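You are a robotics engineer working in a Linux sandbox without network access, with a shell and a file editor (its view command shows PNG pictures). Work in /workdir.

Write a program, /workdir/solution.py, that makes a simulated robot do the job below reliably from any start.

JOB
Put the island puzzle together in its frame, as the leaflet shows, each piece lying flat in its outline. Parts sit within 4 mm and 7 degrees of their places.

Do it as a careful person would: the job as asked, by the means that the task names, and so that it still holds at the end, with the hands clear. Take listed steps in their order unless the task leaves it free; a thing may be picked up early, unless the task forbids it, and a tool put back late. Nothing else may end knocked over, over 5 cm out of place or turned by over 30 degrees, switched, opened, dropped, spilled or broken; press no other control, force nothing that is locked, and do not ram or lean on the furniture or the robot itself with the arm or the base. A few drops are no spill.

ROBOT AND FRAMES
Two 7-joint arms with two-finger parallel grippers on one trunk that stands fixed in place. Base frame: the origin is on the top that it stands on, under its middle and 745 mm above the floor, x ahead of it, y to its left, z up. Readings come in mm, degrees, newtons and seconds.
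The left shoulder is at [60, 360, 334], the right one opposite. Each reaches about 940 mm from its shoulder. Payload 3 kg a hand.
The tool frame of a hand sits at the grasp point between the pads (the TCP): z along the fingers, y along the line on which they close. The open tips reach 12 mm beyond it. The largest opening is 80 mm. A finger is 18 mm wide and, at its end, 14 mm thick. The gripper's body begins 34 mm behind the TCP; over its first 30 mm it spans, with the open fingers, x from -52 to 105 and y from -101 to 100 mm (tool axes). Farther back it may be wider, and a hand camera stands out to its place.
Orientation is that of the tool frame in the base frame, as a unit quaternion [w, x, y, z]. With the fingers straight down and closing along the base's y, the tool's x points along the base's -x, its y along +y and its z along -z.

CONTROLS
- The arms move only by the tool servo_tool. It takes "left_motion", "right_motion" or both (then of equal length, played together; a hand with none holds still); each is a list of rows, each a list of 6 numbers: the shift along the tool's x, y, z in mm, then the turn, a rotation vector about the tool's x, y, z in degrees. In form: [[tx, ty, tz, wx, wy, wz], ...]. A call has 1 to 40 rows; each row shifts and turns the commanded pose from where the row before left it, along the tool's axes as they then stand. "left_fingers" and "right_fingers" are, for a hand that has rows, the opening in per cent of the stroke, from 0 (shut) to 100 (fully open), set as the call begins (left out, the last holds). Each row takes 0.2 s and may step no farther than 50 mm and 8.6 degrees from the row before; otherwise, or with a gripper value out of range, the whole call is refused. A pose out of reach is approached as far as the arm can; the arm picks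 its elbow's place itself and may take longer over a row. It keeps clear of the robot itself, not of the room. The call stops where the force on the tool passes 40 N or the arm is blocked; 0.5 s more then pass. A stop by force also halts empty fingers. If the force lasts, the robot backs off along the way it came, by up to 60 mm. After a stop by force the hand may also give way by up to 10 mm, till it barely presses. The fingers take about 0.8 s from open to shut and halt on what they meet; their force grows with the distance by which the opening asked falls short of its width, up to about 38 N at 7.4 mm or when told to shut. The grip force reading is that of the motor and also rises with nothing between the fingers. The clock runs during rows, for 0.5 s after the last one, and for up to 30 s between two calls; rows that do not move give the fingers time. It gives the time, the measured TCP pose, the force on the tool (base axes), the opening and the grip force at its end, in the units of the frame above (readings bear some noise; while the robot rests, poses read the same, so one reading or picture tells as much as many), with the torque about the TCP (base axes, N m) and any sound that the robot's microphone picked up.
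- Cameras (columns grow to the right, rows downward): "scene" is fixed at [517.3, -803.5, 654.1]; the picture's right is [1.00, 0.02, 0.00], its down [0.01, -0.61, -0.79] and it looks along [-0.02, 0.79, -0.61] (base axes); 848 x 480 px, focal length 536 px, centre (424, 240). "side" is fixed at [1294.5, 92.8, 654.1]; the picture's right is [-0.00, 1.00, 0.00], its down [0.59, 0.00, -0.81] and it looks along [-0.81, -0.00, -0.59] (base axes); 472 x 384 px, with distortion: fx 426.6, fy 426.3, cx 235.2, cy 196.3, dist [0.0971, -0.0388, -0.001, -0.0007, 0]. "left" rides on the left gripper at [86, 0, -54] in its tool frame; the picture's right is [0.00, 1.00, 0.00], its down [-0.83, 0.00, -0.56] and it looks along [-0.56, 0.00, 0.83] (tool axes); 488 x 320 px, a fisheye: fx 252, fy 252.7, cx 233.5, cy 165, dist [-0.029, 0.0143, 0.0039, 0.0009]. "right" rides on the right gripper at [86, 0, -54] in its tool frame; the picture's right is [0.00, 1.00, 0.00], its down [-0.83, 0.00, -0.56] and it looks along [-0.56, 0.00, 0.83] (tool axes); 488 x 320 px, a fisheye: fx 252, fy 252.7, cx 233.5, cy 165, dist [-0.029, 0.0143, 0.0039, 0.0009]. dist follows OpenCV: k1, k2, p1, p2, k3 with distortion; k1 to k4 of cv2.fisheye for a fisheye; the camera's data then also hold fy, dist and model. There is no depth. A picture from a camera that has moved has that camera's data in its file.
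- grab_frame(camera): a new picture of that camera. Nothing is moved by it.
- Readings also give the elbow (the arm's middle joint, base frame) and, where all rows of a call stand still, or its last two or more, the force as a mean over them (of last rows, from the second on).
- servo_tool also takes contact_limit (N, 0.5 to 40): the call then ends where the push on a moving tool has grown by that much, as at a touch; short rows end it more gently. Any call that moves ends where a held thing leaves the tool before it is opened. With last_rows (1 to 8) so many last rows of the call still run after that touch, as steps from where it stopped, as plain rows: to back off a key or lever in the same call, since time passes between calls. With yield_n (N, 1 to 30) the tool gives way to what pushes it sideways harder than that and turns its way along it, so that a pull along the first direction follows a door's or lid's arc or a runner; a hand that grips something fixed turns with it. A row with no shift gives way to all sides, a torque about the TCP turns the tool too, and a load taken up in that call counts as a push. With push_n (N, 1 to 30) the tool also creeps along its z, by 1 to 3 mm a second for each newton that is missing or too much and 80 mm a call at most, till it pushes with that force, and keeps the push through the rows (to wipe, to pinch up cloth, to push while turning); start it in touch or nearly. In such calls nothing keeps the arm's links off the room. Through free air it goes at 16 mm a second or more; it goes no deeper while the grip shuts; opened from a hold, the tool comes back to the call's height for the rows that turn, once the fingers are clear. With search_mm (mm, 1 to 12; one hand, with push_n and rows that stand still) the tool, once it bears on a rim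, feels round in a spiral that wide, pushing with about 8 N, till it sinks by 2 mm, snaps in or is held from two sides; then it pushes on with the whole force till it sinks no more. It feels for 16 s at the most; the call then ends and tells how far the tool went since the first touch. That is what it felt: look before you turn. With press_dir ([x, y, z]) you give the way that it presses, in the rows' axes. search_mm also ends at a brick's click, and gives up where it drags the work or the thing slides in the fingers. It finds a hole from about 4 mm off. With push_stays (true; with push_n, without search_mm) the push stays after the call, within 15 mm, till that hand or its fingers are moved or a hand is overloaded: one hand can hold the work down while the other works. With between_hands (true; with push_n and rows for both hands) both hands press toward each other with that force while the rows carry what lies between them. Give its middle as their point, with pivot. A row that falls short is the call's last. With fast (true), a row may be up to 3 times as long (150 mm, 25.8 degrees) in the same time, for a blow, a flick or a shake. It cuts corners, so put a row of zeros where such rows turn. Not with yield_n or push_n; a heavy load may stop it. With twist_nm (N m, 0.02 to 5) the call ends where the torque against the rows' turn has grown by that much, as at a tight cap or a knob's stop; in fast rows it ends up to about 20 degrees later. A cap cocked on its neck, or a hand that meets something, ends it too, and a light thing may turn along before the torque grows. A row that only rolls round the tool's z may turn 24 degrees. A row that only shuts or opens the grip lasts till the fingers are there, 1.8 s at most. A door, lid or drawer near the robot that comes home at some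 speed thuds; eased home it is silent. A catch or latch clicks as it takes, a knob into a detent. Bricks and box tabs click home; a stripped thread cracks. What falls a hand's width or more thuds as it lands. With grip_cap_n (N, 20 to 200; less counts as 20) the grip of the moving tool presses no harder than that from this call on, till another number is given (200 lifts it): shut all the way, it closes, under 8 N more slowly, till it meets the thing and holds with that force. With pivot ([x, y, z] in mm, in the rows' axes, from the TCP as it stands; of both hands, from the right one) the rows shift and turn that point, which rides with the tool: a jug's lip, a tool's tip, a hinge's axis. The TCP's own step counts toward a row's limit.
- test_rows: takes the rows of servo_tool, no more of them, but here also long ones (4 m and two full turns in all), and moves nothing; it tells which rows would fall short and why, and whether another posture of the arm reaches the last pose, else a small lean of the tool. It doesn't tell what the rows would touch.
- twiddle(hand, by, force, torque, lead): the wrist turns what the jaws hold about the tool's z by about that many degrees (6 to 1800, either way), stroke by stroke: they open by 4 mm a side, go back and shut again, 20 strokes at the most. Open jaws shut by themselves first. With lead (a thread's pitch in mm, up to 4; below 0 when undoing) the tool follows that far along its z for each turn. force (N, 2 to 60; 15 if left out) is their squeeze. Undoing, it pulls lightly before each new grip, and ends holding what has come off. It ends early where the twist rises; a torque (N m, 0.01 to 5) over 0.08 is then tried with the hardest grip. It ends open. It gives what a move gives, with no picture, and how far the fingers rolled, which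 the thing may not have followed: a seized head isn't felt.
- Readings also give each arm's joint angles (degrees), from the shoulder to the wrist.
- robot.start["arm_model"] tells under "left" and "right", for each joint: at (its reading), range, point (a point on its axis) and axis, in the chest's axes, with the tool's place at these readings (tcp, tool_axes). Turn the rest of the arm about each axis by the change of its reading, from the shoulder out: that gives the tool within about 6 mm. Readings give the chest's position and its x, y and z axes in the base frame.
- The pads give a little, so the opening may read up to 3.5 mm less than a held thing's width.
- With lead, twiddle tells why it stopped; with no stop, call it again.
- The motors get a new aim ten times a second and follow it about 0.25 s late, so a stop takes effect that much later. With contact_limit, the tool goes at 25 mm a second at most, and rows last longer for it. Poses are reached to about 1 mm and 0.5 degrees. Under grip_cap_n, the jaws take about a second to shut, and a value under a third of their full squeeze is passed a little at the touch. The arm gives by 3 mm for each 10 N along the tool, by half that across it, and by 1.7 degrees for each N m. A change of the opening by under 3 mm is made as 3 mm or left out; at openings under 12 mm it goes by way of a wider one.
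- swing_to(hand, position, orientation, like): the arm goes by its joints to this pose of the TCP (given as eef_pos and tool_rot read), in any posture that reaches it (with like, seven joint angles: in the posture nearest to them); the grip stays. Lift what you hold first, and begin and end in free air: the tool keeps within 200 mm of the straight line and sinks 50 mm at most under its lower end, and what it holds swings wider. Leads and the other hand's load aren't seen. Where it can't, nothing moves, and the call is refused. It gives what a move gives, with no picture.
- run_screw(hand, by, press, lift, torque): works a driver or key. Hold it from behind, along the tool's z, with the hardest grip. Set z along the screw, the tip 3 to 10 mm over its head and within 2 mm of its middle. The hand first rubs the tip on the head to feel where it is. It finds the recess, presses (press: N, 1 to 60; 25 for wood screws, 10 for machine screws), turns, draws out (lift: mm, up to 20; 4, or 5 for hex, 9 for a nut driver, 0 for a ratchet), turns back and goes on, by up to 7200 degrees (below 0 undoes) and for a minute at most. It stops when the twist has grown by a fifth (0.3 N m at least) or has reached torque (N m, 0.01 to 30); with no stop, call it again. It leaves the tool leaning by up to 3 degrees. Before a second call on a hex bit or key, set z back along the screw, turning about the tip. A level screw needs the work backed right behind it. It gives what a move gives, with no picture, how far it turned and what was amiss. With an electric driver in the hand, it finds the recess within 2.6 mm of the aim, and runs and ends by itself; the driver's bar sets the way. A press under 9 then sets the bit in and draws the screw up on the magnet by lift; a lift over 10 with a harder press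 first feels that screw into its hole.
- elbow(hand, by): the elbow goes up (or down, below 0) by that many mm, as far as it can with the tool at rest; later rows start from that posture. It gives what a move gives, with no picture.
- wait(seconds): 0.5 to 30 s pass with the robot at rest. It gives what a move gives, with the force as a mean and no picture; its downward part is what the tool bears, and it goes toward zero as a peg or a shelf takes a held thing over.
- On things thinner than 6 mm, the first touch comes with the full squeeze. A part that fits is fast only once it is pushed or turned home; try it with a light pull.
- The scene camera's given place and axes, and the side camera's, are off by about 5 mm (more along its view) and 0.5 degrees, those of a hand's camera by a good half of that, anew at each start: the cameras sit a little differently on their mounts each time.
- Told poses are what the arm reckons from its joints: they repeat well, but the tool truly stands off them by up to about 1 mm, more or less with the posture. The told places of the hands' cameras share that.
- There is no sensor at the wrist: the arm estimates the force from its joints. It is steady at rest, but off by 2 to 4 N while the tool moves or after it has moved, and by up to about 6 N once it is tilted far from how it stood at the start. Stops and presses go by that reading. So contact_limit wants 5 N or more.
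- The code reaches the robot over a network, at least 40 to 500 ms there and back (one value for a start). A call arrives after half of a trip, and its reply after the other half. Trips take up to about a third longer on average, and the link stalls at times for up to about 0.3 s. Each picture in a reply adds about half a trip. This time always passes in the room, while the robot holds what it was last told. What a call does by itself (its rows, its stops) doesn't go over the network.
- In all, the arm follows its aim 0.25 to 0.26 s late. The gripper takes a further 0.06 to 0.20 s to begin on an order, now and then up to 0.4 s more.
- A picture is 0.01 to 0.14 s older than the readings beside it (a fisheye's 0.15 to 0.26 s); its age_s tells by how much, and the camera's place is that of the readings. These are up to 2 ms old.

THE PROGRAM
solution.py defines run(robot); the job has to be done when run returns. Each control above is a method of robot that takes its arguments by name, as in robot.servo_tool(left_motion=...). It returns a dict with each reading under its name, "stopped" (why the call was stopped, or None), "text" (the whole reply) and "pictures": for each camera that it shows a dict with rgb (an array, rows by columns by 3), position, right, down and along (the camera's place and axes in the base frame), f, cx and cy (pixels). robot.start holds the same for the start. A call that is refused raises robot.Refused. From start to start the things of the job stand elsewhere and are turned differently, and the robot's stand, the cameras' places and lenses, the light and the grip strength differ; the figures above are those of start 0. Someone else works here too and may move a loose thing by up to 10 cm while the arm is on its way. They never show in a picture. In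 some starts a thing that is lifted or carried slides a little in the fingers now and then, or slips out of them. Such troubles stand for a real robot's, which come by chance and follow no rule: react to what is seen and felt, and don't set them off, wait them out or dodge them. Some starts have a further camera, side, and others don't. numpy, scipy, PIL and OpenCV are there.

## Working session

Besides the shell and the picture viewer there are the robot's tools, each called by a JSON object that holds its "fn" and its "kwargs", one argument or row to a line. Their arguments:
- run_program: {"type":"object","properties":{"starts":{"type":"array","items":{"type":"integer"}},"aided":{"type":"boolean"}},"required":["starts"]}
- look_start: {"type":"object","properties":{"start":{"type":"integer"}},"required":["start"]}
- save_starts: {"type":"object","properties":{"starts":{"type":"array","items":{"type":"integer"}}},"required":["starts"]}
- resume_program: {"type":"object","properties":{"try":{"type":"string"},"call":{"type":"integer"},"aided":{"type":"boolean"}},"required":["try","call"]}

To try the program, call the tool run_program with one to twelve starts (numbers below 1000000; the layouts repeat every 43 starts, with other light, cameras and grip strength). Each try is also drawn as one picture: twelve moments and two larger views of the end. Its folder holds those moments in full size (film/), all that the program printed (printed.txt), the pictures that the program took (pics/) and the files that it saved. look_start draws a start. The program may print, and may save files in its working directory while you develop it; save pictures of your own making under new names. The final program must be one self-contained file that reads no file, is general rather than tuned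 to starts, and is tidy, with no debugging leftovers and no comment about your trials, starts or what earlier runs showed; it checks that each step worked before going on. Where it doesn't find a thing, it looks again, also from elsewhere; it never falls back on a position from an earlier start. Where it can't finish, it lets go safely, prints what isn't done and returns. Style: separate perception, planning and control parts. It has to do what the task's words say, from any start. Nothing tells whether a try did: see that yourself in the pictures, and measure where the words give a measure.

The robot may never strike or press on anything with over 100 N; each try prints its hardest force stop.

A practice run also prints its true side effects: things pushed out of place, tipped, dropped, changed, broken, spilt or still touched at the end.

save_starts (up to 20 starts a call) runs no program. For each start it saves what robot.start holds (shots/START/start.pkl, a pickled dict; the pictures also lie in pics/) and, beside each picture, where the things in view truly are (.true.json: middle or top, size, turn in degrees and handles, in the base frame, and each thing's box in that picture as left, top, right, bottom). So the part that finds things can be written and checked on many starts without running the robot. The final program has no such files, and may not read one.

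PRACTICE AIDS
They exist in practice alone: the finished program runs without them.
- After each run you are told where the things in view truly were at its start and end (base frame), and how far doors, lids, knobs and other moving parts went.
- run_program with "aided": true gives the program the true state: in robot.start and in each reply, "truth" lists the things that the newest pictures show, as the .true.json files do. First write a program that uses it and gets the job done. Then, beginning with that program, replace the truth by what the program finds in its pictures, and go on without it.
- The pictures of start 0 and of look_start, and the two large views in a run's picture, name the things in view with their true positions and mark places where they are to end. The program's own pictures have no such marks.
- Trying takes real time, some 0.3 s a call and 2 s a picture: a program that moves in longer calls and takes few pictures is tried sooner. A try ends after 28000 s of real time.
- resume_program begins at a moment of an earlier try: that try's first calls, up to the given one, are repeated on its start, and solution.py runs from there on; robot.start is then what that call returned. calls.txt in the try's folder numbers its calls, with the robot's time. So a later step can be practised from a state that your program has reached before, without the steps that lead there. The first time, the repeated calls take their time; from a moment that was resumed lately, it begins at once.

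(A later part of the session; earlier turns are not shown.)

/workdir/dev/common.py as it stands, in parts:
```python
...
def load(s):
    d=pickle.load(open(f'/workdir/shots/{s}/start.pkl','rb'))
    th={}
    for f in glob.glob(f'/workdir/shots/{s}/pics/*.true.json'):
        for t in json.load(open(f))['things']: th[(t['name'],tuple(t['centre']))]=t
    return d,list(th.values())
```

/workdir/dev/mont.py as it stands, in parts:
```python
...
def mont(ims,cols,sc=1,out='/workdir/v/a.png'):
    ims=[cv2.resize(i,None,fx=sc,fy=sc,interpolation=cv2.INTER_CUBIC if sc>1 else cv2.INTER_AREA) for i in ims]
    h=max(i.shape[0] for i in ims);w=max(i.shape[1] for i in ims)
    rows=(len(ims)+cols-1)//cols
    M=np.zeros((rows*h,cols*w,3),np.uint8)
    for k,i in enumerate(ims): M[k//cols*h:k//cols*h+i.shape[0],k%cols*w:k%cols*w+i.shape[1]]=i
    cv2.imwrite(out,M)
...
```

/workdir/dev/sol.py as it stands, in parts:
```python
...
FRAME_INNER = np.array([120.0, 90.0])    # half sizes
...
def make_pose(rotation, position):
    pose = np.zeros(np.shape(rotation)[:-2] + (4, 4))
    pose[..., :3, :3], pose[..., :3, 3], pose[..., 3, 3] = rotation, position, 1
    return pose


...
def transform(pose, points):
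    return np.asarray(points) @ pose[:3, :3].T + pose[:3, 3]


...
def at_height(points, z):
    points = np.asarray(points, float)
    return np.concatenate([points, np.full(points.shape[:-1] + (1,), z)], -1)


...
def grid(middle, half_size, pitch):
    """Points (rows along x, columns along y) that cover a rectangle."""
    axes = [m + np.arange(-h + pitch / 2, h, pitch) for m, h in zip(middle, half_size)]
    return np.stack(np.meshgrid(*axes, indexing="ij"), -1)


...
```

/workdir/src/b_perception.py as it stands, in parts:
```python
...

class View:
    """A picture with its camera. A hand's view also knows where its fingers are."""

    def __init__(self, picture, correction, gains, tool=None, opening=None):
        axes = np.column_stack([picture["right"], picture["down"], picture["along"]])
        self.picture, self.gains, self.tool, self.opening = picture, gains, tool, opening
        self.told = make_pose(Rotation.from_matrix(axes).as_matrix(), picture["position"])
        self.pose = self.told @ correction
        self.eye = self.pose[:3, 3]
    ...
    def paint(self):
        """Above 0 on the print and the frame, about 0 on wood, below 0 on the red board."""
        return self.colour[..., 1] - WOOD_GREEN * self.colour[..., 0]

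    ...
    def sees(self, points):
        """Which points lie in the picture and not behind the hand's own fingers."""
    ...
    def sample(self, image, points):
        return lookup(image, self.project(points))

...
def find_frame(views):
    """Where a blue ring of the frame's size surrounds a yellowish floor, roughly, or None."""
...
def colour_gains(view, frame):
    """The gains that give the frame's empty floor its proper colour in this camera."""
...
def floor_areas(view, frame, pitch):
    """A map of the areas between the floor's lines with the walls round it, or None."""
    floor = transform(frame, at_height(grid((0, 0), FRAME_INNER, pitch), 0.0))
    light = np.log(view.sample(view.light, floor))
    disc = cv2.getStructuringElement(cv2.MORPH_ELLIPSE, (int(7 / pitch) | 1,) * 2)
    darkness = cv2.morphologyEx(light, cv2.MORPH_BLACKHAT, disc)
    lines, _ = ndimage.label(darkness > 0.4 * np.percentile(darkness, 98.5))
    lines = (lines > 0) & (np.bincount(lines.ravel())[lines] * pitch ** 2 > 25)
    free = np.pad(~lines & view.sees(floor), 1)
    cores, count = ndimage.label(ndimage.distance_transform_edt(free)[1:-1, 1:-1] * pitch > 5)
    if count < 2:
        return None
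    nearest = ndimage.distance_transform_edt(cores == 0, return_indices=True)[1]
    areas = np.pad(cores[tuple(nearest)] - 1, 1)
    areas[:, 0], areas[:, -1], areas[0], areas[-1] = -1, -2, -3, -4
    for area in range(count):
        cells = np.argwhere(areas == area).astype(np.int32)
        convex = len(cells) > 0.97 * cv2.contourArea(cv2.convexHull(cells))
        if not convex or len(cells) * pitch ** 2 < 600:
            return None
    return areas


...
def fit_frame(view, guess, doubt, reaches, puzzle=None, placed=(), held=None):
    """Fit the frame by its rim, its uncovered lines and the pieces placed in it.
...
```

```bash
cd /workdir && for f in build.sh common.py mont.py draw.py kin0.py t4.py t5.py exp_base.py ek.py; do echo "=== $f"; cat dev/$f; done; ls runs/003_start3 runs/003_start3/pics
```

```text
=== build.sh
cd /workdir; cat src/[a-e]_*.py > dev/sol.py; cp dev/sol.py solution.py; [ -n "$1" ] && cat dev/$1.py >> solution.py; true
=== common.py
import pickle,json,numpy as np,cv2,glob
def load(s):
    d=pickle.load(open(f'/workdir/shots/{s}/start.pkl','rb'))
    th={}
    for f in glob.glob(f'/workdir/shots/{s}/pics/*.true.json'):
        for t in json.load(open(f))['things']: th[(t['name'],tuple(t['centre']))]=t
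    return d,list(th.values())
=== mont.py
import sys,cv2,numpy as np
def mont(ims,cols,sc=1,out='/workdir/v/a.png'):
    ims=[cv2.resize(i,None,fx=sc,fy=sc,interpolation=cv2.INTER_CUBIC if sc>1 else cv2.INTER_AREA) for i in ims]
    h=max(i.shape[0] for i in ims);w=max(i.shape[1] for i in ims)
    rows=(len(ims)+cols-1)//cols
    M=np.zeros((rows*h,cols*w,3),np.uint8)
    for k,i in enumerate(ims): M[k//cols*h:k//cols*h+i.shape[0],k%cols*w:k%cols*w+i.shape[1]]=i
    cv2.imwrite(out,M)
if __name__=='__main__':
    mont([cv2.imread(f) for f in sys.argv[3:]],int(sys.argv[1]),float(sys.argv[2]))
=== draw.py
from sol import *
def draw(view,items,sc=3,crop=None):
    im=cv2.resize(view.picture['rgb'][...,::-1],None,fx=sc,fy=sc,interpolation=cv2.INTER_CUBIC)
    for pts,col in items:
        for p in view.project(pts): cv2.circle(im,tuple((((p+.5)*sc-.5)*8).round().astype(int).tolist()),6,col,-1,cv2.LINE_AA,3)
    if crop is not None:
        c=(view.project(crop[0])*sc).astype(int);r=crop[1]*sc;im=np.pad(im,((r,r),(r,r),(0,0)))[c[1]:c[1]+2*r,c[0]:c[0]+2*r]
    return im
def piece_pts(pz,i,T,col=(0,255,255)):
    a=np.radians(np.arange(0,360,30));c=np.c_[np.cos(a),np.sin(a)]*6.5
    return [(transform(T,pz.prints[i].points),col),(transform(T,at_height(pz.shapes[i],-THICKNESS)),(0,255,0)),(transform(T,at_height(c,KNOB_HEIGHT)),(255,255,255)),(transform(T,at_height(c,0)),(255,0,255))]
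=== kin0.py
def rz(a):
    a=np.asarray(a,float);c,s,o=np.cos(a),np.sin(a),np.zeros_like(a);return np.stack([c,-s,o,s,c,o,o,o,o+1],-1).reshape(a.shape+(3,3))
def ry(a):
    a=np.asarray(a,float);c,s,o=np.cos(a),np.sin(a),np.zeros_like(a);return np.stack([c,o,s,o,o+1,o,-s,o,c],-1).reshape(a.shape+(3,3))
A=np.array([82.5,0,316]);B=np.array([-82.5,0,384]);Cc=np.array([-88,0,207.]);SH=np.array([60,-360,334.])
LIM=np.radians([[-164,164],[-99,99],[-164,164],[6,174],[-164,164],[-33,179],[-209,119]])
def fk(q,h='right'):
    q=np.radians(q);R3=rz(q[...,0])@ry(q[...,1])@rz(q[...,2]);R4=R3@ry(q[...,3]);R6=R4@rz(q[...,4])@ry(q[...,5])
    p,R=SH+R3@A+R4@B+R6@Cc,R6@rz(q[...,6])
    M=np.diag([1,1 if h=='right' else -1,1]);return p@M,M@R@M
def ik(p,R,h='right'):
    M=np.diag([1,1 if h=='right' else -1,1]);p=np.array(p)@M;R=M@R@M
    q7=np.radians(np.arange(-208,119,1.));R6=R@rz(-q7);W=p-SH-R6@Cc
    la,lb=np.linalg.norm(A),np.linalg.norm(B)
    out=[]
    with np.errstate(invalid='ignore'):
      q4=np.arctan2(A[0],A[2])-np.arctan2(B[0],B[2])+np.arccos(((W*W).sum(1)-la*la-lb*lb)/(2*la*lb))
      v=ry(-q4)@A+B;w=np.einsum('nji,nj->ni',R6,W)
      for s in(1,-1):
        q6=(-np.arctan2(w[:,0],w[:,2])+s*np.arccos(v[:,2]/np.hypot(w[:,0],w[:,2]))+np.pi)%(2*np.pi)-np.pi
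        u=np.einsum('nij,nj->ni',ry(q6),w);q5=np.arctan2(u[:,1],-u[:,0])
        R3=R6@ry(-q6)@rz(-q5)@ry(-q4)
        for t in(1,-1):
            out.append(np.stack([np.arctan2(t*R3[:,1,2],t*R3[:,0,2]),t*np.arccos(R3[:,2,2]),np.arctan2(t*R3[:,2,1],-t*R3[:,2,0]),q4,q5,q6,q7],1))
    q=np.concatenate(out);return np.degrees(q[((q>LIM[:,0])&(q<LIM[:,1])).all(1)])
=== t4.py
from sol import *
from common import *
from mont import mont
import time
np.set_printoptions(suppress=True,precision=2,linewidth=170)
for s in range(33):
    d,th=load(s);t=time.time()
    V=[View(p,np.eye(4),np.ones(3)) for k,p in d['pictures'].items() if k in('scene','side')]
    F=find_frame(V);t1=time.time();T=[x for x in th if x['name']=='puzzle frame'][0]
    if F is None: print(s,'none');continue
    g=[colour_gains(v,F) for v in V];V=[View(v.picture,np.eye(4),k) for v,k in zip(V,g)]
    L=find_leaflet(V,F);TL=[x for x in th if 'leaflet' in x['name']]
    e=None
    if L is not None: e=np.r_[transform(inv(F)@L,[0,96,0])[:2],yaw_of(inv(F)@L)].round()
    if TL and L is not None: e=(e,(transform(L,[0,96,0])-TL[0]['centre'])[:2].round(),float(round(yaw_of(L)-TL[0]['yaw'])))
    B=find_board(V)
    print(s,F[:2,3]-T['centre'][:2],round(yaw_of(F)-T['yaw']),g[0],e,np.ptp(transform(inv(F),at_height(B,0)),axis=0)[:2].round(),round(outside_by(B,F[:2,3])),round(t1-t,1),round(time.time()-t1,1))
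=== t5.py
from draw import *
from mont import mont
import time,pickle
np.set_printoptions(suppress=True,precision=2,linewidth=170)
L=pickle.load(open('../runs/003_start3/log.pkl','rb'))
C=[r['pictures'][c] for t,c,r in L];truth=[t for t in L[0][2]['truth'] if 'piece' in t['name']]
M=make_pose(np.array([[0,1,0],[-.827,0,-.562],[-.562,0,.827]]).T,[87.8,.5,-53.9])
def V(i,X=np.eye(4),g=np.ones(3),op=80):
    v=View(C[i],X,g);v.tool=v.told@inv(M);v.opening=op;return v
v=V(1);F=find_frame([v]);print(F[:3,3],yaw_of(F));g=colour_gains(v,F);print(g);v=V(1,g=g)
f=fit_frame(v,F,(10,10,6,1,1,5),(12,8,4,2,2));print(f.pose[:3,3],f.support,f.seen)
pz=read_outlines(v,f.pose);print(len(pz.pieces))
S=[]
for i in (1,2,3,4,5,6):
    v=V(i,g=g);guess=f.pose
    if S: X,F,e=calibrate(S,F);v=V(i,X,g);guess=F
    k=fit_frame(v,guess,(5,5,5,1,1,1),(10,6,3,2,2),pz);S.append((v,k.pose));print(i,step_between(guess,k.pose),k.support,k.seen)
X,F,e=calibrate(S,F);print(step_between(np.eye(4),X),F[:3,3],yaw_of(F),e)
p2=refine_outlines(pz,S);print(abs(np.array(list(p2.corners.values()))-list(pz.corners.values())).max());pz=p2
print(sorted(tuple(np.ptp(s,axis=0).round(1).tolist()) for s in pz.shapes))
pickle.dump(pz.corners,open('corners.pkl','wb'))
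t=time.time();PF=PieceFinder(pz);print(time.time()-t)
ims=[]
for i in (1,7,8):
    v=V(i,X,g);it=[]
    for sp in PF.spots(v,F,{}):
        t=time.time();r=PF.recognise(v,sp,pz.pieces,F,{});p,k=r[0]
        c=transform(k.pose,np.r_[(pz.shapes[p].min(0)+pz.shapes[p].max(0))/2,7]);T=min(truth,key=lambda t:norm(t['centre']-c))
        print(i,sp,[(p,round(float(k.support),2)) for p,k in r[:3]],round(k.seen,2),c-T['centre'],round(yaw_of(k.pose)-T['yaw'],1),round(tilt_of(k.pose),1),round(time.time()-t,2))
        it+=piece_pts(pz,p,k.pose)
        if i==8 and norm(sp-[561,-221])<30: held=(p,inv(V(10).tool)@k.pose)
    ims.append(draw(v,it))
ims=[ims[1][:700]]
for i in (10,11,14):
    v=V(i,X,g,12.6);k=fit_edges(v,pz.prints[held[0]],v.tool@held[1],(3,3,3,3,3,5));print(step_between(v.tool@held[1],k.pose),(inv(v.tool)@k.pose)[:3,3],k.support,k.seen)
ims.append(draw(v,piece_pts(pz,held[0],k.pose))[450:])
cv2.imwrite('../v/a.png',np.vstack(ims))
=== exp_base.py
import numpy as np, pickle, time
from scipy.spatial.transform import Rotation as Rot
def qR(q): return Rot.from_quat([q[1],q[2],q[3],q[0]]).as_matrix()
DOWN=np.diag([-1.,1,-1])
def ori(yaw,lean=0): return Rot.from_euler('z',yaw,degrees=True).as_matrix()@DOWN@Rot.from_euler('y',lean,degrees=True).as_matrix()
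class X:
    def __init__(s,robot):
        s.r=robot; s.last=robot.start; s.log=[]
        s.cmd={h:(np.array(s.last[h+'_eef_pos']),qR(s.last[h+'_tool_rot'])) for h in('left','right')}
    def pose(s,h): return np.array(s.last[h+'_eef_pos']),qR(s.last[h+'_tool_rot'])
    def move(s,h,p,R,step=30,**kw):
        p0,R0=s.pose(h); p=np.array(p,float)
        rv=Rot.from_matrix(R0.T@R).as_rotvec(degrees=True)
        n=int(max(np.linalg.norm(p-p0)/step,np.linalg.norm(rv)/7))+1
        rows=[];Rc=R0
        for i in range(n):
            rows.append(list(Rc.T@(p-p0)/n)+list(rv/n)); Rc=Rc@Rot.from_rotvec(rv/n,degrees=True).as_matrix()
        t=time.time()
        s.last=s.r.servo_tool(**{h+'_motion':[[float(x) for x in r] for r in rows]},**kw)
        p1,R1=s.pose(h)
        print(h,'move',n,p.round(1),'err',(p1-p).round(2),Rot.from_matrix(R.T@R1).as_rotvec(degrees=True).round(2),s.last['stopped'],list(s.last.get('pictures',{})),s.last['time_s'],s.last[h+'_joint angles'],s.last[h+'_ft_force'],s.last[h+'_opening'],round(time.time()-t,2))
    def shot(s,cam,tag):
        t=time.time()
        r=s.r.grab_frame(camera=cam)
        print('shot',len(s.log),tag,r.get('time_s'),r.get('right_eef_pos'),r.get('left_eef_pos'),round(time.time()-t,2))
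        s.log.append((tag,cam,r))
        return r
    def save(s): pickle.dump(s.log,open('log.pkl','wb'))
    def cm(s,h,p,R,step=30,still=0,tag='',**kw):
        p0,R0=s.cmd[h]; p=np.array(p,float)
        rv=Rot.from_matrix(R0.T@R).as_rotvec(degrees=True)
        n=int(max(np.linalg.norm(p-p0)/step,np.linalg.norm(rv)/7))+1
        rows=[];Rc=R0
        for i in range(n):
            rows.append(list(Rc.T@(p-p0)/n)+list(rv/n)); Rc=Rc@Rot.from_rotvec(rv/n,degrees=True).as_matrix()
        rows+=[[0]*6]*still
        s.last=s.r.servo_tool(**{h+'_motion':[[float(x) for x in r] for r in rows]},**kw)
        s.cmd[h]=(p,R); s.rep(h,tag)
    def rep(s,h,tag=''):
        p,R=s.cmd[h];p1,R1=s.pose(h)
        print(tag,p.round(1),'err',(p1-p).round(2),Rot.from_matrix(R1@R.T).as_rotvec(degrees=True).round(2),s.last['stopped'] or '',s.last['time_s'],s.last[h+'_ft_force'],s.last[h+'_opening'])
=== ek.py
import numpy as np, pickle, time
from scipy.spatial.transform import Rotation as Rot
def qR(q): return Rot.from_quat([q[1],q[2],q[3],q[0]]).as_matrix()
DOWN=np.diag([-1.,1,-1])
def ori(yaw,lean=0): return Rot.from_euler('z',yaw,degrees=True).as_matrix()@DOWN@Rot.from_euler('y',lean,degrees=True).as_matrix()
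class X:
    def __init__(s,robot):
        s.r=robot; s.last=robot.start; s.log=[]
        s.cmd={h:(np.array(s.last[h+'_eef_pos']),qR(s.last[h+'_tool_rot'])) for h in('left','right')}
    def pose(s,h): return np.array(s.last[h+'_eef_pos']),qR(s.last[h+'_tool_rot'])
    def move(s,h,p,R,step=30,**kw):
        p0,R0=s.pose(h); p=np.array(p,float)
        rv=Rot.from_matrix(R0.T@R).as_rotvec(degrees=True)
        n=int(max(np.linalg.norm(p-p0)/step,np.linalg.norm(rv)/7))+1
        rows=[];Rc=R0
        for i in range(n):
            rows.append(list(Rc.T@(p-p0)/n)+list(rv/n)); Rc=Rc@Rot.from_rotvec(rv/n,degrees=True).as_matrix()
        t=time.time()
        s.last=s.r.servo_tool(**{h+'_motion':[[float(x) for x in r] for r in rows]},**kw)
        p1,R1=s.pose(h)
        print(h,'move',n,p.round(1),'err',(p1-p).round(2),Rot.from_matrix(R.T@R1).as_rotvec(degrees=True).round(2),s.last['stopped'],list(s.last.get('pictures',{})),s.last['time_s'],s.last[h+'_joint angles'],s.last[h+'_ft_force'],s.last[h+'_opening'],round(time.time()-t,2))
    def shot(s,cam,tag):
        t=time.time()
        r=s.r.grab_frame(camera=cam)
        print('shot',len(s.log),tag,r.get('time_s'),r.get('right_eef_pos'),r.get('left_eef_pos'),round(time.time()-t,2))
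        s.log.append((tag,cam,r))
        return r
    def save(s): pickle.dump(s.log,open('log.pkl','wb'))
    def cm(s,h,p,R,step=30,still=0,tag='',**kw):
        p0,R0=s.cmd[h]; p=np.array(p,float)
        rv=Rot.from_matrix(R0.T@R).as_rotvec(degrees=True)
        n=int(max(np.linalg.norm(p-p0)/step,np.linalg.norm(rv)/7))+1
        rows=[];Rc=R0
        for i in range(n):
            rows.append(list(Rc.T@(p-p0)/n)+list(rv/n)); Rc=Rc@Rot.from_rotvec(rv/n,degrees=True).as_matrix()
        rows+=[[0]*6]*still
        s.last=s.r.servo_tool(**{h+'_motion':[[float(x) for x in r] for r in rows]},**kw)
        s.cmd[h]=(p,R); s.rep(h,tag)
    def rep(s,h,tag=''):
        p,R=s.cmd[h];p1,R1=s.pose(h)
        print(tag,p.round(1),'err',(p1-p).round(2),Rot.from_matrix(R1@R.T).as_rotvec(degrees=True).round(2),s.last['stopped'] or '',s.last['time_s'],s.last[h+'_ft_force'],s.last[h+'_opening'])
def rz(a):
    a=np.asarray(a,float);c,s,o=np.cos(a),np.sin(a),np.zeros_like(a);return np.stack([c,-s,o,s,c,o,o,o,o+1],-1).reshape(a.shape+(3,3))
def ry(a):
    a=np.asarray(a,float);c,s,o=np.cos(a),np.sin(a),np.zeros_like(a);return np.stack([c,o,s,o,o+1,o,-s,o,c],-1).reshape(a.shape+(3,3))
A=np.array([82.5,0,316]);B=np.array([-82.5,0,384]);Cc=np.array([-88,0,207.]);SH=np.array([60,-360,334.])
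LIM=np.radians([[-164,164],[-99,99],[-164,164],[6,174],[-164,164],[-33,179],[-209,119]])
def fk(q,h='right'):
    q=np.radians(q);R3=rz(q[...,0])@ry(q[...,1])@rz(q[...,2]);R4=R3@ry(q[...,3]);R6=R4@rz(q[...,4])@ry(q[...,5])
    p,R=SH+R3@A+R4@B+R6@Cc,R6@rz(q[...,6])
    M=np.diag([1,1 if h=='right' else -1,1]);return p@M,M@R@M
def ik(p,R,h='right'):
    M=np.diag([1,1 if h=='right' else -1,1]);p=np.array(p)@M;R=M@R@M
    q7=np.radians(np.arange(-208,119,1.));R6=R@rz(-q7);W=p-SH-R6@Cc
    la,lb=np.linalg.norm(A),np.linalg.norm(B)
    out=[]
    with np.errstate(invalid='ignore'):
      q4=np.arctan2(A[0],A[2])-np.arctan2(B[0],B[2])+np.arccos(((W*W).sum(1)-la*la-lb*lb)/(2*la*lb))
      v=ry(-q4)@A+B;w=np.einsum('nji,nj->ni',R6,W)
      for s in(1,-1):
        q6=(-np.arctan2(w[:,0],w[:,2])+s*np.arccos(v[:,2]/np.hypot(w[:,0],w[:,2]))+np.pi)%(2*np.pi)-np.pi
        u=np.einsum('nij,nj->ni',ry(q6),w);q5=np.arctan2(u[:,1],-u[:,0])
        R3=R6@ry(-q6)@rz(-q5)@ry(-q4)
        for t in(1,-1):
            out.append(np.stack([np.arctan2(t*R3[:,1,2],t*R3[:,0,2]),t*np.arccos(R3[:,2,2]),np.arctan2(t*R3[:,2,1],-t*R3[:,2,0]),q4,q5,q6,q7],1))
    q=np.concatenate(out);return np.degrees(q[((q>LIM[:,0])&(q<LIM[:,1])).all(1)])
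runs/003_start3:
calls.txt
film
film.png
log.pkl
pics
printed.txt
solution.py

runs/003_start3/pics:
000_left.json
000_left.png
000_right.json
000_right.png
000_scene.json
000_scene.png
000_side.json
000_side.png
002_right.json
002_right.png
003_right.json
003_right.png
005_right.json
005_right.png
008_right.json
008_right.png
010_right.json
010_right.png
012_right.json
012_right.png
015_right.json
015_right.png
017_right.json
017_right.png
019_right.json
019_right.png
022_right.json
022_right.png
024_right.json
024_right.png
026_right.json
026_right.png
027_scene.json
027_scene.png
028_side.json
028_side.png
030_right.json
030_right.png
```

```bash
cd /workdir/dev && export OMP_NUM_THREADS=1 OPENBLAS_NUM_THREADS=1 && cat > t6.py <<'E'
from draw import *
from mont import mont
import time,pickle
np.set_printoptions(suppress=True,precision=2,linewidth=170)
L=pickle.load(open('../runs/003_start3/log.pkl','rb'))
C=[r['pictures'][c] for t,c,r in L]
M=make_pose(np.array([[0,1,0],[-.827,0,-.562],[-.562,0,.827]]).T,[87.8,.5,-53.9])
def V(i,X=np.eye(4),g=np.ones(3),op=80):
    v=View(C[i],X,g);v.tool=v.told@inv(M);v.opening=op;return v
v=V(1);F=find_frame([v]);g=colour_gains(v,F);v=V(1,g=g)
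f=fit_frame(v,F,(10,10,6,1,1,5),(12,8,4,2,2));frame=f.pose;view=v;pitch=.5
floor = transform(frame, at_height(grid((0, 0), FRAME_INNER, pitch), 0.0))
light = np.log(view.sample(view.light, floor))
disc = cv2.getStructuringElement(cv2.MORPH_ELLIPSE, (int(7 / pitch) | 1,) * 2)
darkness = cv2.morphologyEx(light, cv2.MORPH_BLACKHAT, disc)
print(np.percentile(darkness,[50,90,95,98.5]))
lines, _ = ndimage.label(darkness > 0.4 * np.percentile(darkness, 98.5))
lines = (lines > 0) & (np.bincount(lines.ravel())[lines] * pitch ** 2 > 25)
free = np.pad(~lines & view.sees(floor), 1)
cores, count = ndimage.label(ndimage.distance_transform_edt(free)[1:-1, 1:-1] * pitch > 5)
print(count)
a=floor_areas(view,frame,pitch);print(a is None)
g3=lambda a:cv2.cvtColor(np.clip(a,0,255).astype(np.uint8),cv2.COLOR_GRAY2BGR)
mont([v.picture['rgb'][...,::-1],g3(darkness*800),g3(free*100.+np.pad(cores,1)*10)],3)
E
python t6.py
```

```text
[0.   0.09 0.17 0.26]
13
True
```

View /workdir/v/a.png

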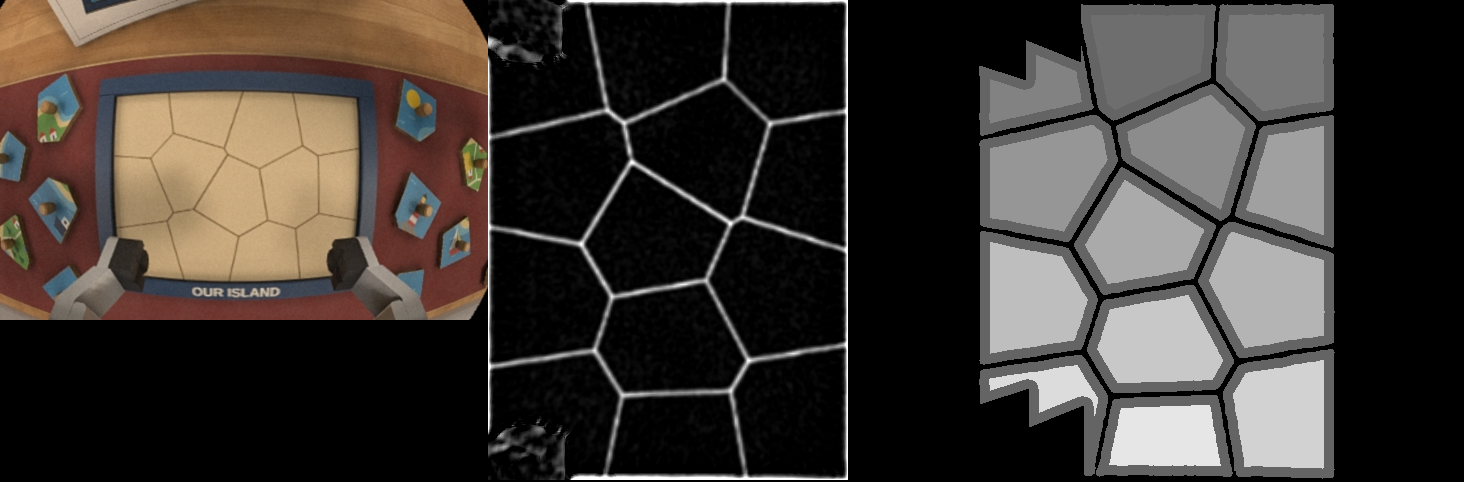

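```bash
cd /workdir/dev && export OMP_NUM_THREADS=1 OPENBLAS_NUM_THREADS=1 && sed -i 's/^pz=read_outlines(v,f.pose)/v.tool=None;pz=read_outlines(v,f.pose)/' t5.py && python t5.py
```

```text
[538. -18.  14.] 90.0
[1.   1.   0.97]
[539.73 -17.56  18.95] 0.9589799600088111 0.7914798206278026Traceback (most recent call last):
  File "/workdir/dev/t5.py", line 12, in <module>
    v.tool=None;pz=read_outlines(v,f.pose);print(len(pz.pieces))
                                                     ^^^^^^^^^
AttributeError: 'NoneType' object has no attribute 'pieces'
```

View /workdir/v/a.png

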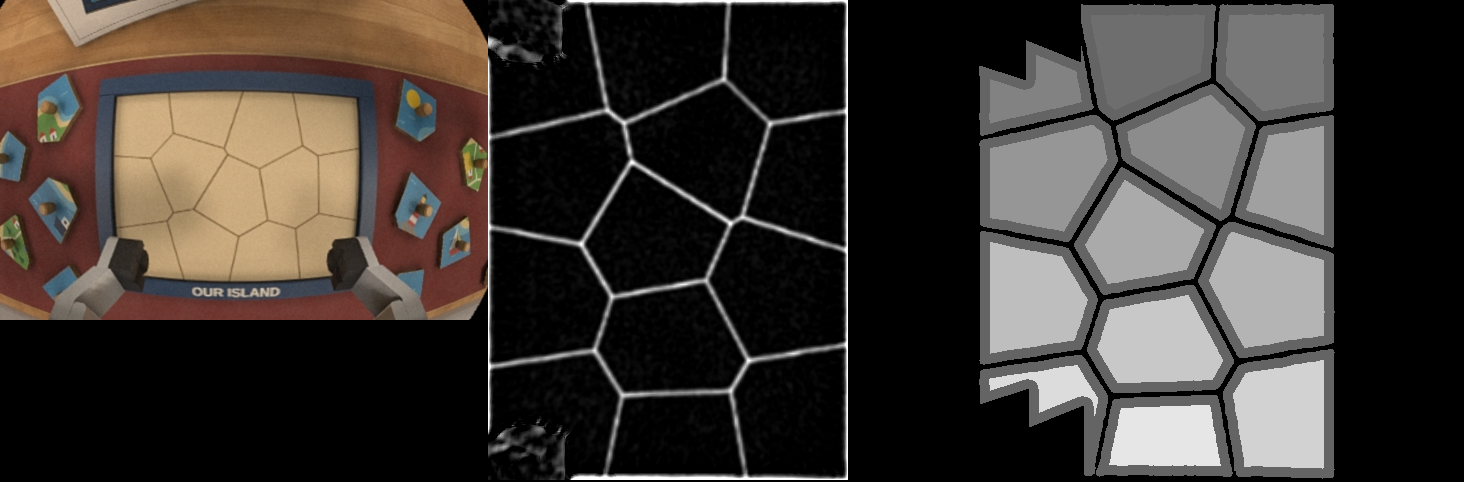

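```bash
cd /workdir/dev && export OMP_NUM_THREADS=1 OPENBLAS_NUM_THREADS=1 && cat >> t6.py <<'E'
ims=[]
for i in (1,2):
  view=V(i,g=g);view.tool=None
  F=find_frame([view]);frame=fit_frame(view,F,(10,10,6,1,1,5),(12,8,4,2,2)).pose
  floor = transform(frame, at_height(grid((0, 0), FRAME_INNER, pitch), 0.0))
  light = np.log(view.sample(view.light, floor))
  darkness = cv2.morphologyEx(light, cv2.MORPH_BLACKHAT, disc)
  lines, _ = ndimage.label(darkness > 0.4 * np.percentile(darkness, 98.5))
  lines = (lines > 0) & (np.bincount(lines.ravel())[lines] * pitch ** 2 > 25)
  free = np.pad(~lines & view.sees(floor), 1)
  cores, count = ndimage.label(ndimage.distance_transform_edt(free)[1:-1, 1:-1] * pitch > 5)
  nearest = ndimage.distance_transform_edt(cores == 0, return_indices=True)[1]
  areas = np.pad(cores[tuple(nearest)] - 1, 1)
  areas[:, 0], areas[:, -1], areas[0], areas[-1] = -1, -2, -3, -4
  for area in range(count):
        cells = np.argwhere(areas == area).astype(np.int32)
        print(area,len(cells) / cv2.contourArea(cv2.convexHull(cells)),len(cells)/4)
  blocks = np.sort([areas[:-1, :-1], areas[1:, :-1], areas[:-1, 1:], areas[1:, 1:]], 0)
  print([tuple(np.unique(blocks[:, i, j]).tolist()) for i, j in np.argwhere((np.diff(blocks, axis=0) > 0).sum(0) >= 2)])
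  ims+=[view.picture['rgb'][...,::-1],g3(darkness*800),g3((areas+4)*14.)]
mont(ims,3)
E
python t6.py
```

```text
[0.   0.09 0.17 0.26]
13
True
0 1.0005497929113367 3412.25
1 0.9997764863656683 3354.75
2 1.0013626486944351 3398.75
3 0.9882048669618716 3152.25
4 0.9789857293688907 3593.0
5 1.0060341626438916 2709.25
6 0.9992730797189242 3093.0
7 0.9831252218242829 3808.75
8 0.9997056226081837 3396.0
9 0.9963931469792606 3315.0
10 0.9975130654171923 3459.5
11 0.9757930155826336 3733.75
12 1.00975769176899 2703.5
13 1.0955165692007798 70.25
[(-3, -1, 0), (-3, 0, 1), (-3, 1, 2), (-3, -2, 2), (1, 2, 3), (0, 1, 4), (-2, 2, 5), (1, 3, 4), (2, 3, 5), (-1, 0, 4), (3, 4, 6), (3, 5, 7), (3, 6, 7), (-1, 4, 8), (4, 6, 8), (-2, 5, 7), (6, 7, 9), (6, 8, 9), (-2, 7, 10), (8, 9, 11), (7, 9, 10), (-1, 8, 11), (9, 10, 12), (9, 11, 12), (-1, 11, 13), (-1, 11, 13), (-4, -1, 11), (-4, 11, 12), (-4, 10, 12), (-4, -2, 10)]
0 0.9984241580239674 3405.5
1 1.000521726168294 3356.0
2 1.001960711775369 3385.5
3 0.9881395075742748 3155.5
4 0.9781076318286567 3607.75
5 1.0014203200454503 2644.0
6 1.0003634748192722 3096.25
7 0.9829228137004875 3806.0
8 1.107981220657277 59.0
9 1.0035108466683913 3394.25
10 0.996808949956827 3319.0
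11 0.998448269640215 3458.5
12 0.9947083033906056 3806.5
13 1.0077735884187498 2706.25
[(-3, -1, 0), (-3, 0, 1), (-3, 1, 2), (-3, -2, 2), (1, 2, 3), (0, 1, 4), (-2, 2, 5), (1, 3, 4), (2, 3, 5), (-1, 0, 4), (3, 4, 6), (3, 5, 7), (3, 6, 7), (-1, 4, 9), (-2, 5, 8), (4, 6, 9), (5, 7, 8), (-2, 7, 8), (6, 7, 10), (6, 9, 10), (-2, 7, 11), (9, 10, 12), (7, 10, 11), (-1, 9, 12), (10, 11, 13), (10, 12, 13), (-4, -1, 12), (-4, 12, 13), (-4, 11, 13), (-4, -2, 11)]
```

View /workdir/v/a.png

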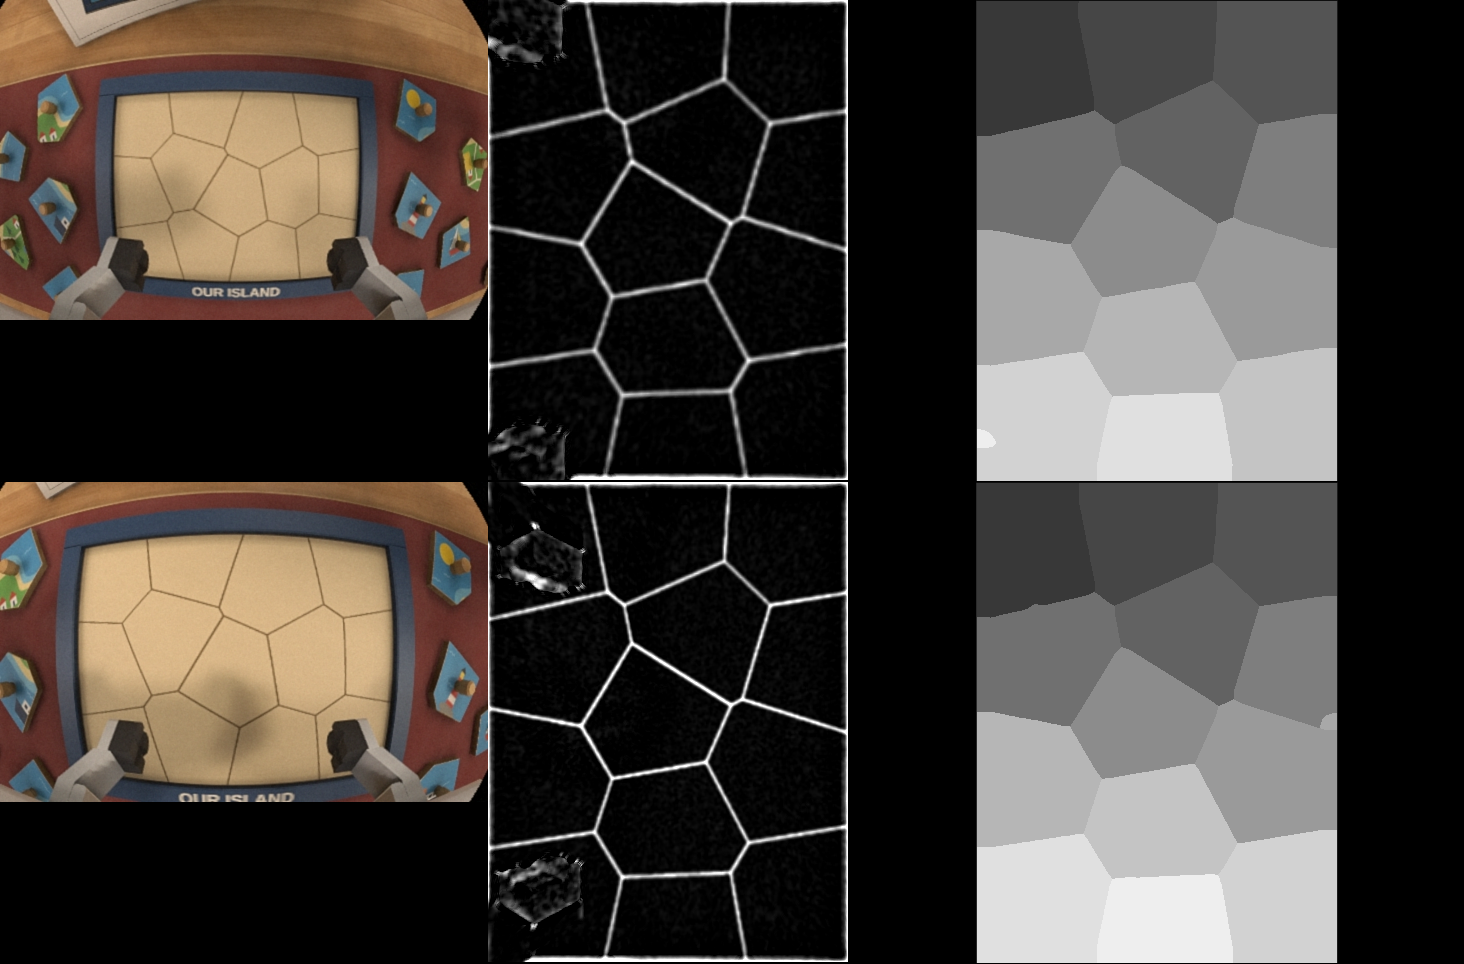

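```bash
cd /workdir && export OMP_NUM_THREADS=1 OPENBLAS_NUM_THREADS=1 && python - <<'E'
p='src/b_perception.py';s=open(p).read()
old=s[s.index("    lines, _ = ndimage.label(darkness"):s.index("    if count < 2:")]
new='''    lines = without_specks(darkness > 0.4 * np.percentile(darkness, 98.5), 25 / pitch ** 2)
    free = ndimage.distance_transform_edt(np.pad(~lines & view.sees(floor), 1))[1:-1, 1:-1]
    cores, count = ndimage.label(without_specks(free * pitch > 2.5, 400 / pitch ** 2))
'''
s=s.replace(old,new)
s=s.replace('''        convex = len(cells) > 0.97 * cv2.contourArea(cv2.convexHull(cells))
        if not convex or len(cells) * pitch ** 2 < 600:
''','''        if len(cells) < 0.97 * cv2.contourArea(cv2.convexHull(cells)):
''')
s=s.replace('''class View:''','''def without_specks(mask, least_size):
    parts, _ = ndimage.label(mask)
    return mask & (np.bincount(parts.ravel())[parts] >= least_size)


class View:''',1)
open(p,'w').write(s)
E
sh dev/build.sh; cd dev; python t5.py
```

```text
[538. -18.  14.] 90.0
[1.   1.   0.97]
[539.73 -17.56  18.95] 0.9589799600088111 0.7914798206278026
13
1 [-0. -0.  0.  0. -0.  0.] 0.9766321375300276 0.88998899889989
2 [ 0.2   0.23 -0.1   0.02  0.15  0.09] 0.980273746428066 0.8151815181518152
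3 [ 0.07  0.11 -0.5   0.44 -0.02 -0.01] 0.9729617002452875 0.7623762376237624
4 [-0.09 -0.2   0.29  0.18 -0.03 -0.04] 0.9564362294183067 0.6204620462046204
5 [-1.07  2.69  0.08  0.02  0.16  0.06] 0.9700210966128024 0.5797579757975797
6 [ 0.02 -0.36  0.18 -0.01 -0.19  0.06] 0.9428141076975867 0.6193619361936193
[-2.43 -0.4   4.82 -0.26 -0.1  -0.07] [540.06 -20.25  14.  ] 89.96152930790316 0.2460016551497984
0.2042738917582625
[(43.3, 69.7), (56.3, 75.7), (60.4, 60.8), (60.4, 70.2), (63.5, 65.9), (65.6, 70.6), (66.3, 73.6), (66.5, 57.4), (67.6, 58.5), (68.6, 51.6), (68.8, 60.8), (70.5, 69.7), (70.6, 71.6)]
0.7355601787567139
1 [ 443.5 -216.5] [(7, 0.97), (4, 0.75), (7, 0.72)] 1.0 [0.97 2.05 3.29] 0.4 0.3 0.09
1 [467.5 179.5] [(2, 0.98), (11, 0.69), (11, 0.67)] 1.0 [ 1.15 -1.51  2.44] 0.2 0.2 0.09
1 [ 509.5 -297.5] [(4, 0.99), (5, 0.97), (12, 0.85)] 0.57 [0.07 3.56 4.05] 0.1 0.3 0.08
1 [554.5 176.5] [(10, 0.99), (0, 0.86), (11, 0.69)] 1.0 [ 0.14 -2.89  4.06] 0.2 0.3 0.09
1 [ 560.5 -225.5] [(8, 0.95), (0, 0.66), (1, 0.65)] 1.0 [0.03 2.69 3.85] -0.1 0.3 0.09
1 [626.5 254.5] [(0, 0.98), (10, 0.91), (2, 0.81)] 0.8 [-1.37 -6.88  6.23] 0.4 0.1 0.08
1 [ 629.5 -300.5] [(3, 0.97), (9, 0.62), (1, 0.61)] 0.73 [-1.56  2.86  3.62] 1.3 1.2 0.09
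7 [ 509.5 -297.5] [(4, 0.98), (11, 0.71), (7, 0.69)] 1.0 [-0.4  -0.02  1.93] -0.1 0.3 0.09
7 [ 563.5 -228.5] [(8, 0.97), (0, 0.65), (3, 0.62)] 1.0 [0.17 0.24 1.61] -0.9 0.7 0.09
7 [ 620.5 -303.5] [(3, 0.98), (8, 0.69), (10, 0.66)] 0.85 [-1.   -0.73  1.52] -0.0 0.3 0.08
7 [ 656.5 -435.5] [(5, 0.93), (12, 0.69), (3, 0.63)] 1.0 [-1.27 -0.45  1.39] -1.2 0.5 0.09
7 [ 662.5 -222.5] [(1, 0.94), (10, 0.75), (0, 0.73)] 1.0 [-1.61 -0.76  2.28] -0.4 0.4 0.09
8 [ 509.5 -297.5] [(4, 0.97), (7, 0.66), (6, 0.55)] 1.0 [-0.2   0.12  1.7 ] 0.1 0.1 0.09
8 [ 560.5 -228.5] [(8, 0.9), (0, 0.64), (3, 0.63)] 1.0 [0.2  0.57 1.49] -0.7 0.4 0.09
8 [ 656.5 -435.5] [(5, 0.91), (1, 0.84), (12, 0.82)] 0.79 [-0.7   0.07  1.3 ] -1.3 0.4 0.08
8 [ 662.5 -219.5] [(1, 0.9), (0, 0.74), (10, 0.73)] 1.0 [-3.56 -0.02  2.88] 0.1 0.7 0.09
[ 1.78  1.21 -0.42  0.6   0.23  0.16] [-3.55 -0.15 16.06] 0.7252881467038574 0.6565656565656566
[ 2.1   0.83 -0.67  0.58  0.26  0.18] [-4.05 -0.19 16.32] 0.525236166006294 0.6565656565656566
[ 3.35 -0.12 -2.61  0.98  0.58 -0.  ] [-5.59  0.03 18.26] 0.5840208701621785 0.6464646464646465
```

View /workdir/v/a.png

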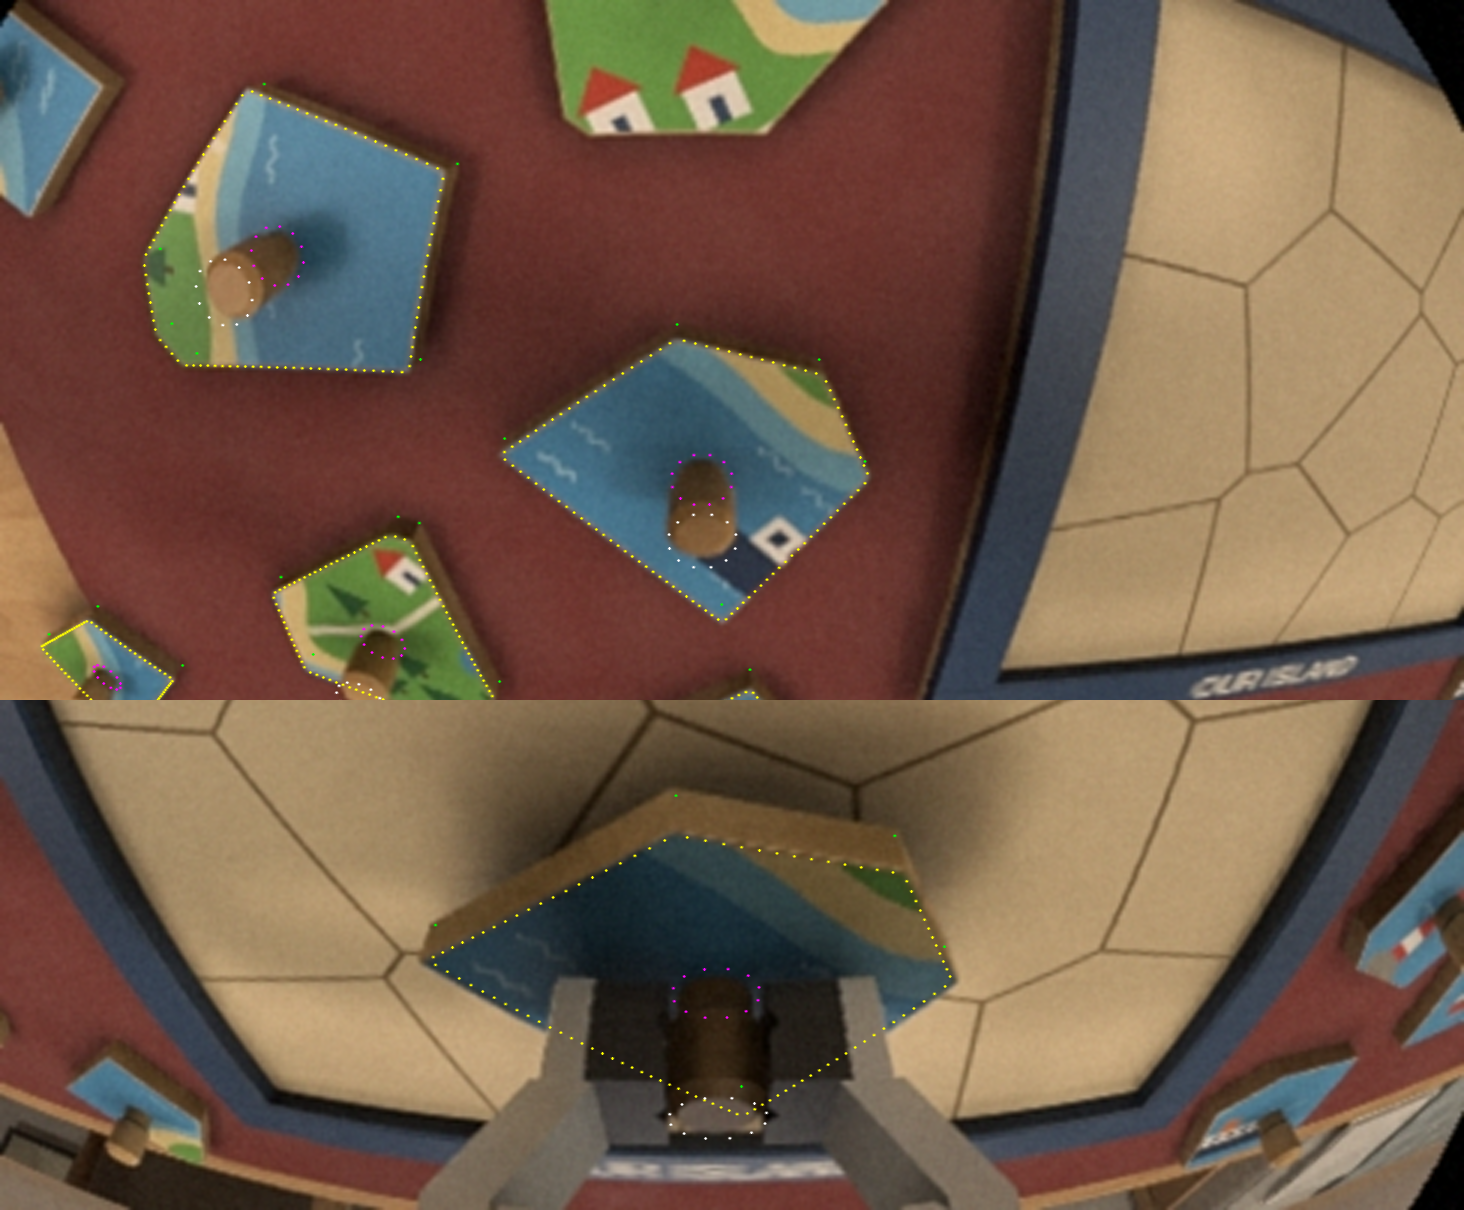

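```bash
cd /workdir/dev && export OMP_NUM_THREADS=1 OPENBLAS_NUM_THREADS=1 && cat > t6.py <<'E'
exec(open('t5.py').read().split("t=time.time();PF")[0])
for t in L[0][2]['truth'][:5]: print(t)
v=V(14,X,g,12.6)
g3=lambda a:cv2.cvtColor(np.clip(a,0,255).astype(np.uint8),cv2.COLOR_GRAY2BGR)
ims=[]
for i in (10,14):
    v=V(i,X,g,12.6);s=np.s_[170:270,130:330]
    ims+=[np.clip(v.picture['rgb'][...,::-1][s]*1.6,0,255).astype(np.uint8),g3(128+v.paint[s]/v.light[s]*300)]
mont(ims,2,4)
E
python t6.py | tail -6
```

```text
[(43.3, 69.7), (56.3, 75.7), (60.4, 60.8), (60.4, 70.2), (63.5, 65.9), (65.6, 70.6), (66.3, 73.6), (66.5, 57.4), (67.6, 58.5), (68.6, 51.6), (68.8, 60.8), (70.5, 69.7), (70.6, 71.6)]
{'name': 'puzzle piece', 'centre': [459.0, 185.0, 23.0], 'size': [61.0, 61.0, 28.0], 'yaw': 70.0, 'tilt': 0, 'foot_top_z': [9.0, 37.0]}
{'name': 'puzzle piece', 'centre': [651.0, -447.0, 23.0], 'size': [69.0, 52.0, 28.0], 'yaw': -49.0, 'tilt': 0, 'foot_top_z': [9.0, 37.0]}
{'name': 'puzzle piece', 'centre': [459.0, -223.0, 23.0], 'size': [71.0, 70.0, 28.0], 'yaw': 114.0, 'tilt': 0, 'foot_top_z': [9.0, 37.0]}
{'name': 'puzzle piece', 'centre': [566.0, 180.0, 23.0], 'size': [67.0, 58.0, 28.0], 'yaw': 56.0, 'tilt': 0, 'foot_top_z': [9.0, 37.0]}
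{'name': 'puzzle piece', 'centre': [677.0, -220.0, 23.0], 'size': [61.0, 70.0, 28.0], 'yaw': 36.0, 'tilt': 0, 'foot_top_z': [9.0, 37.0]}
```

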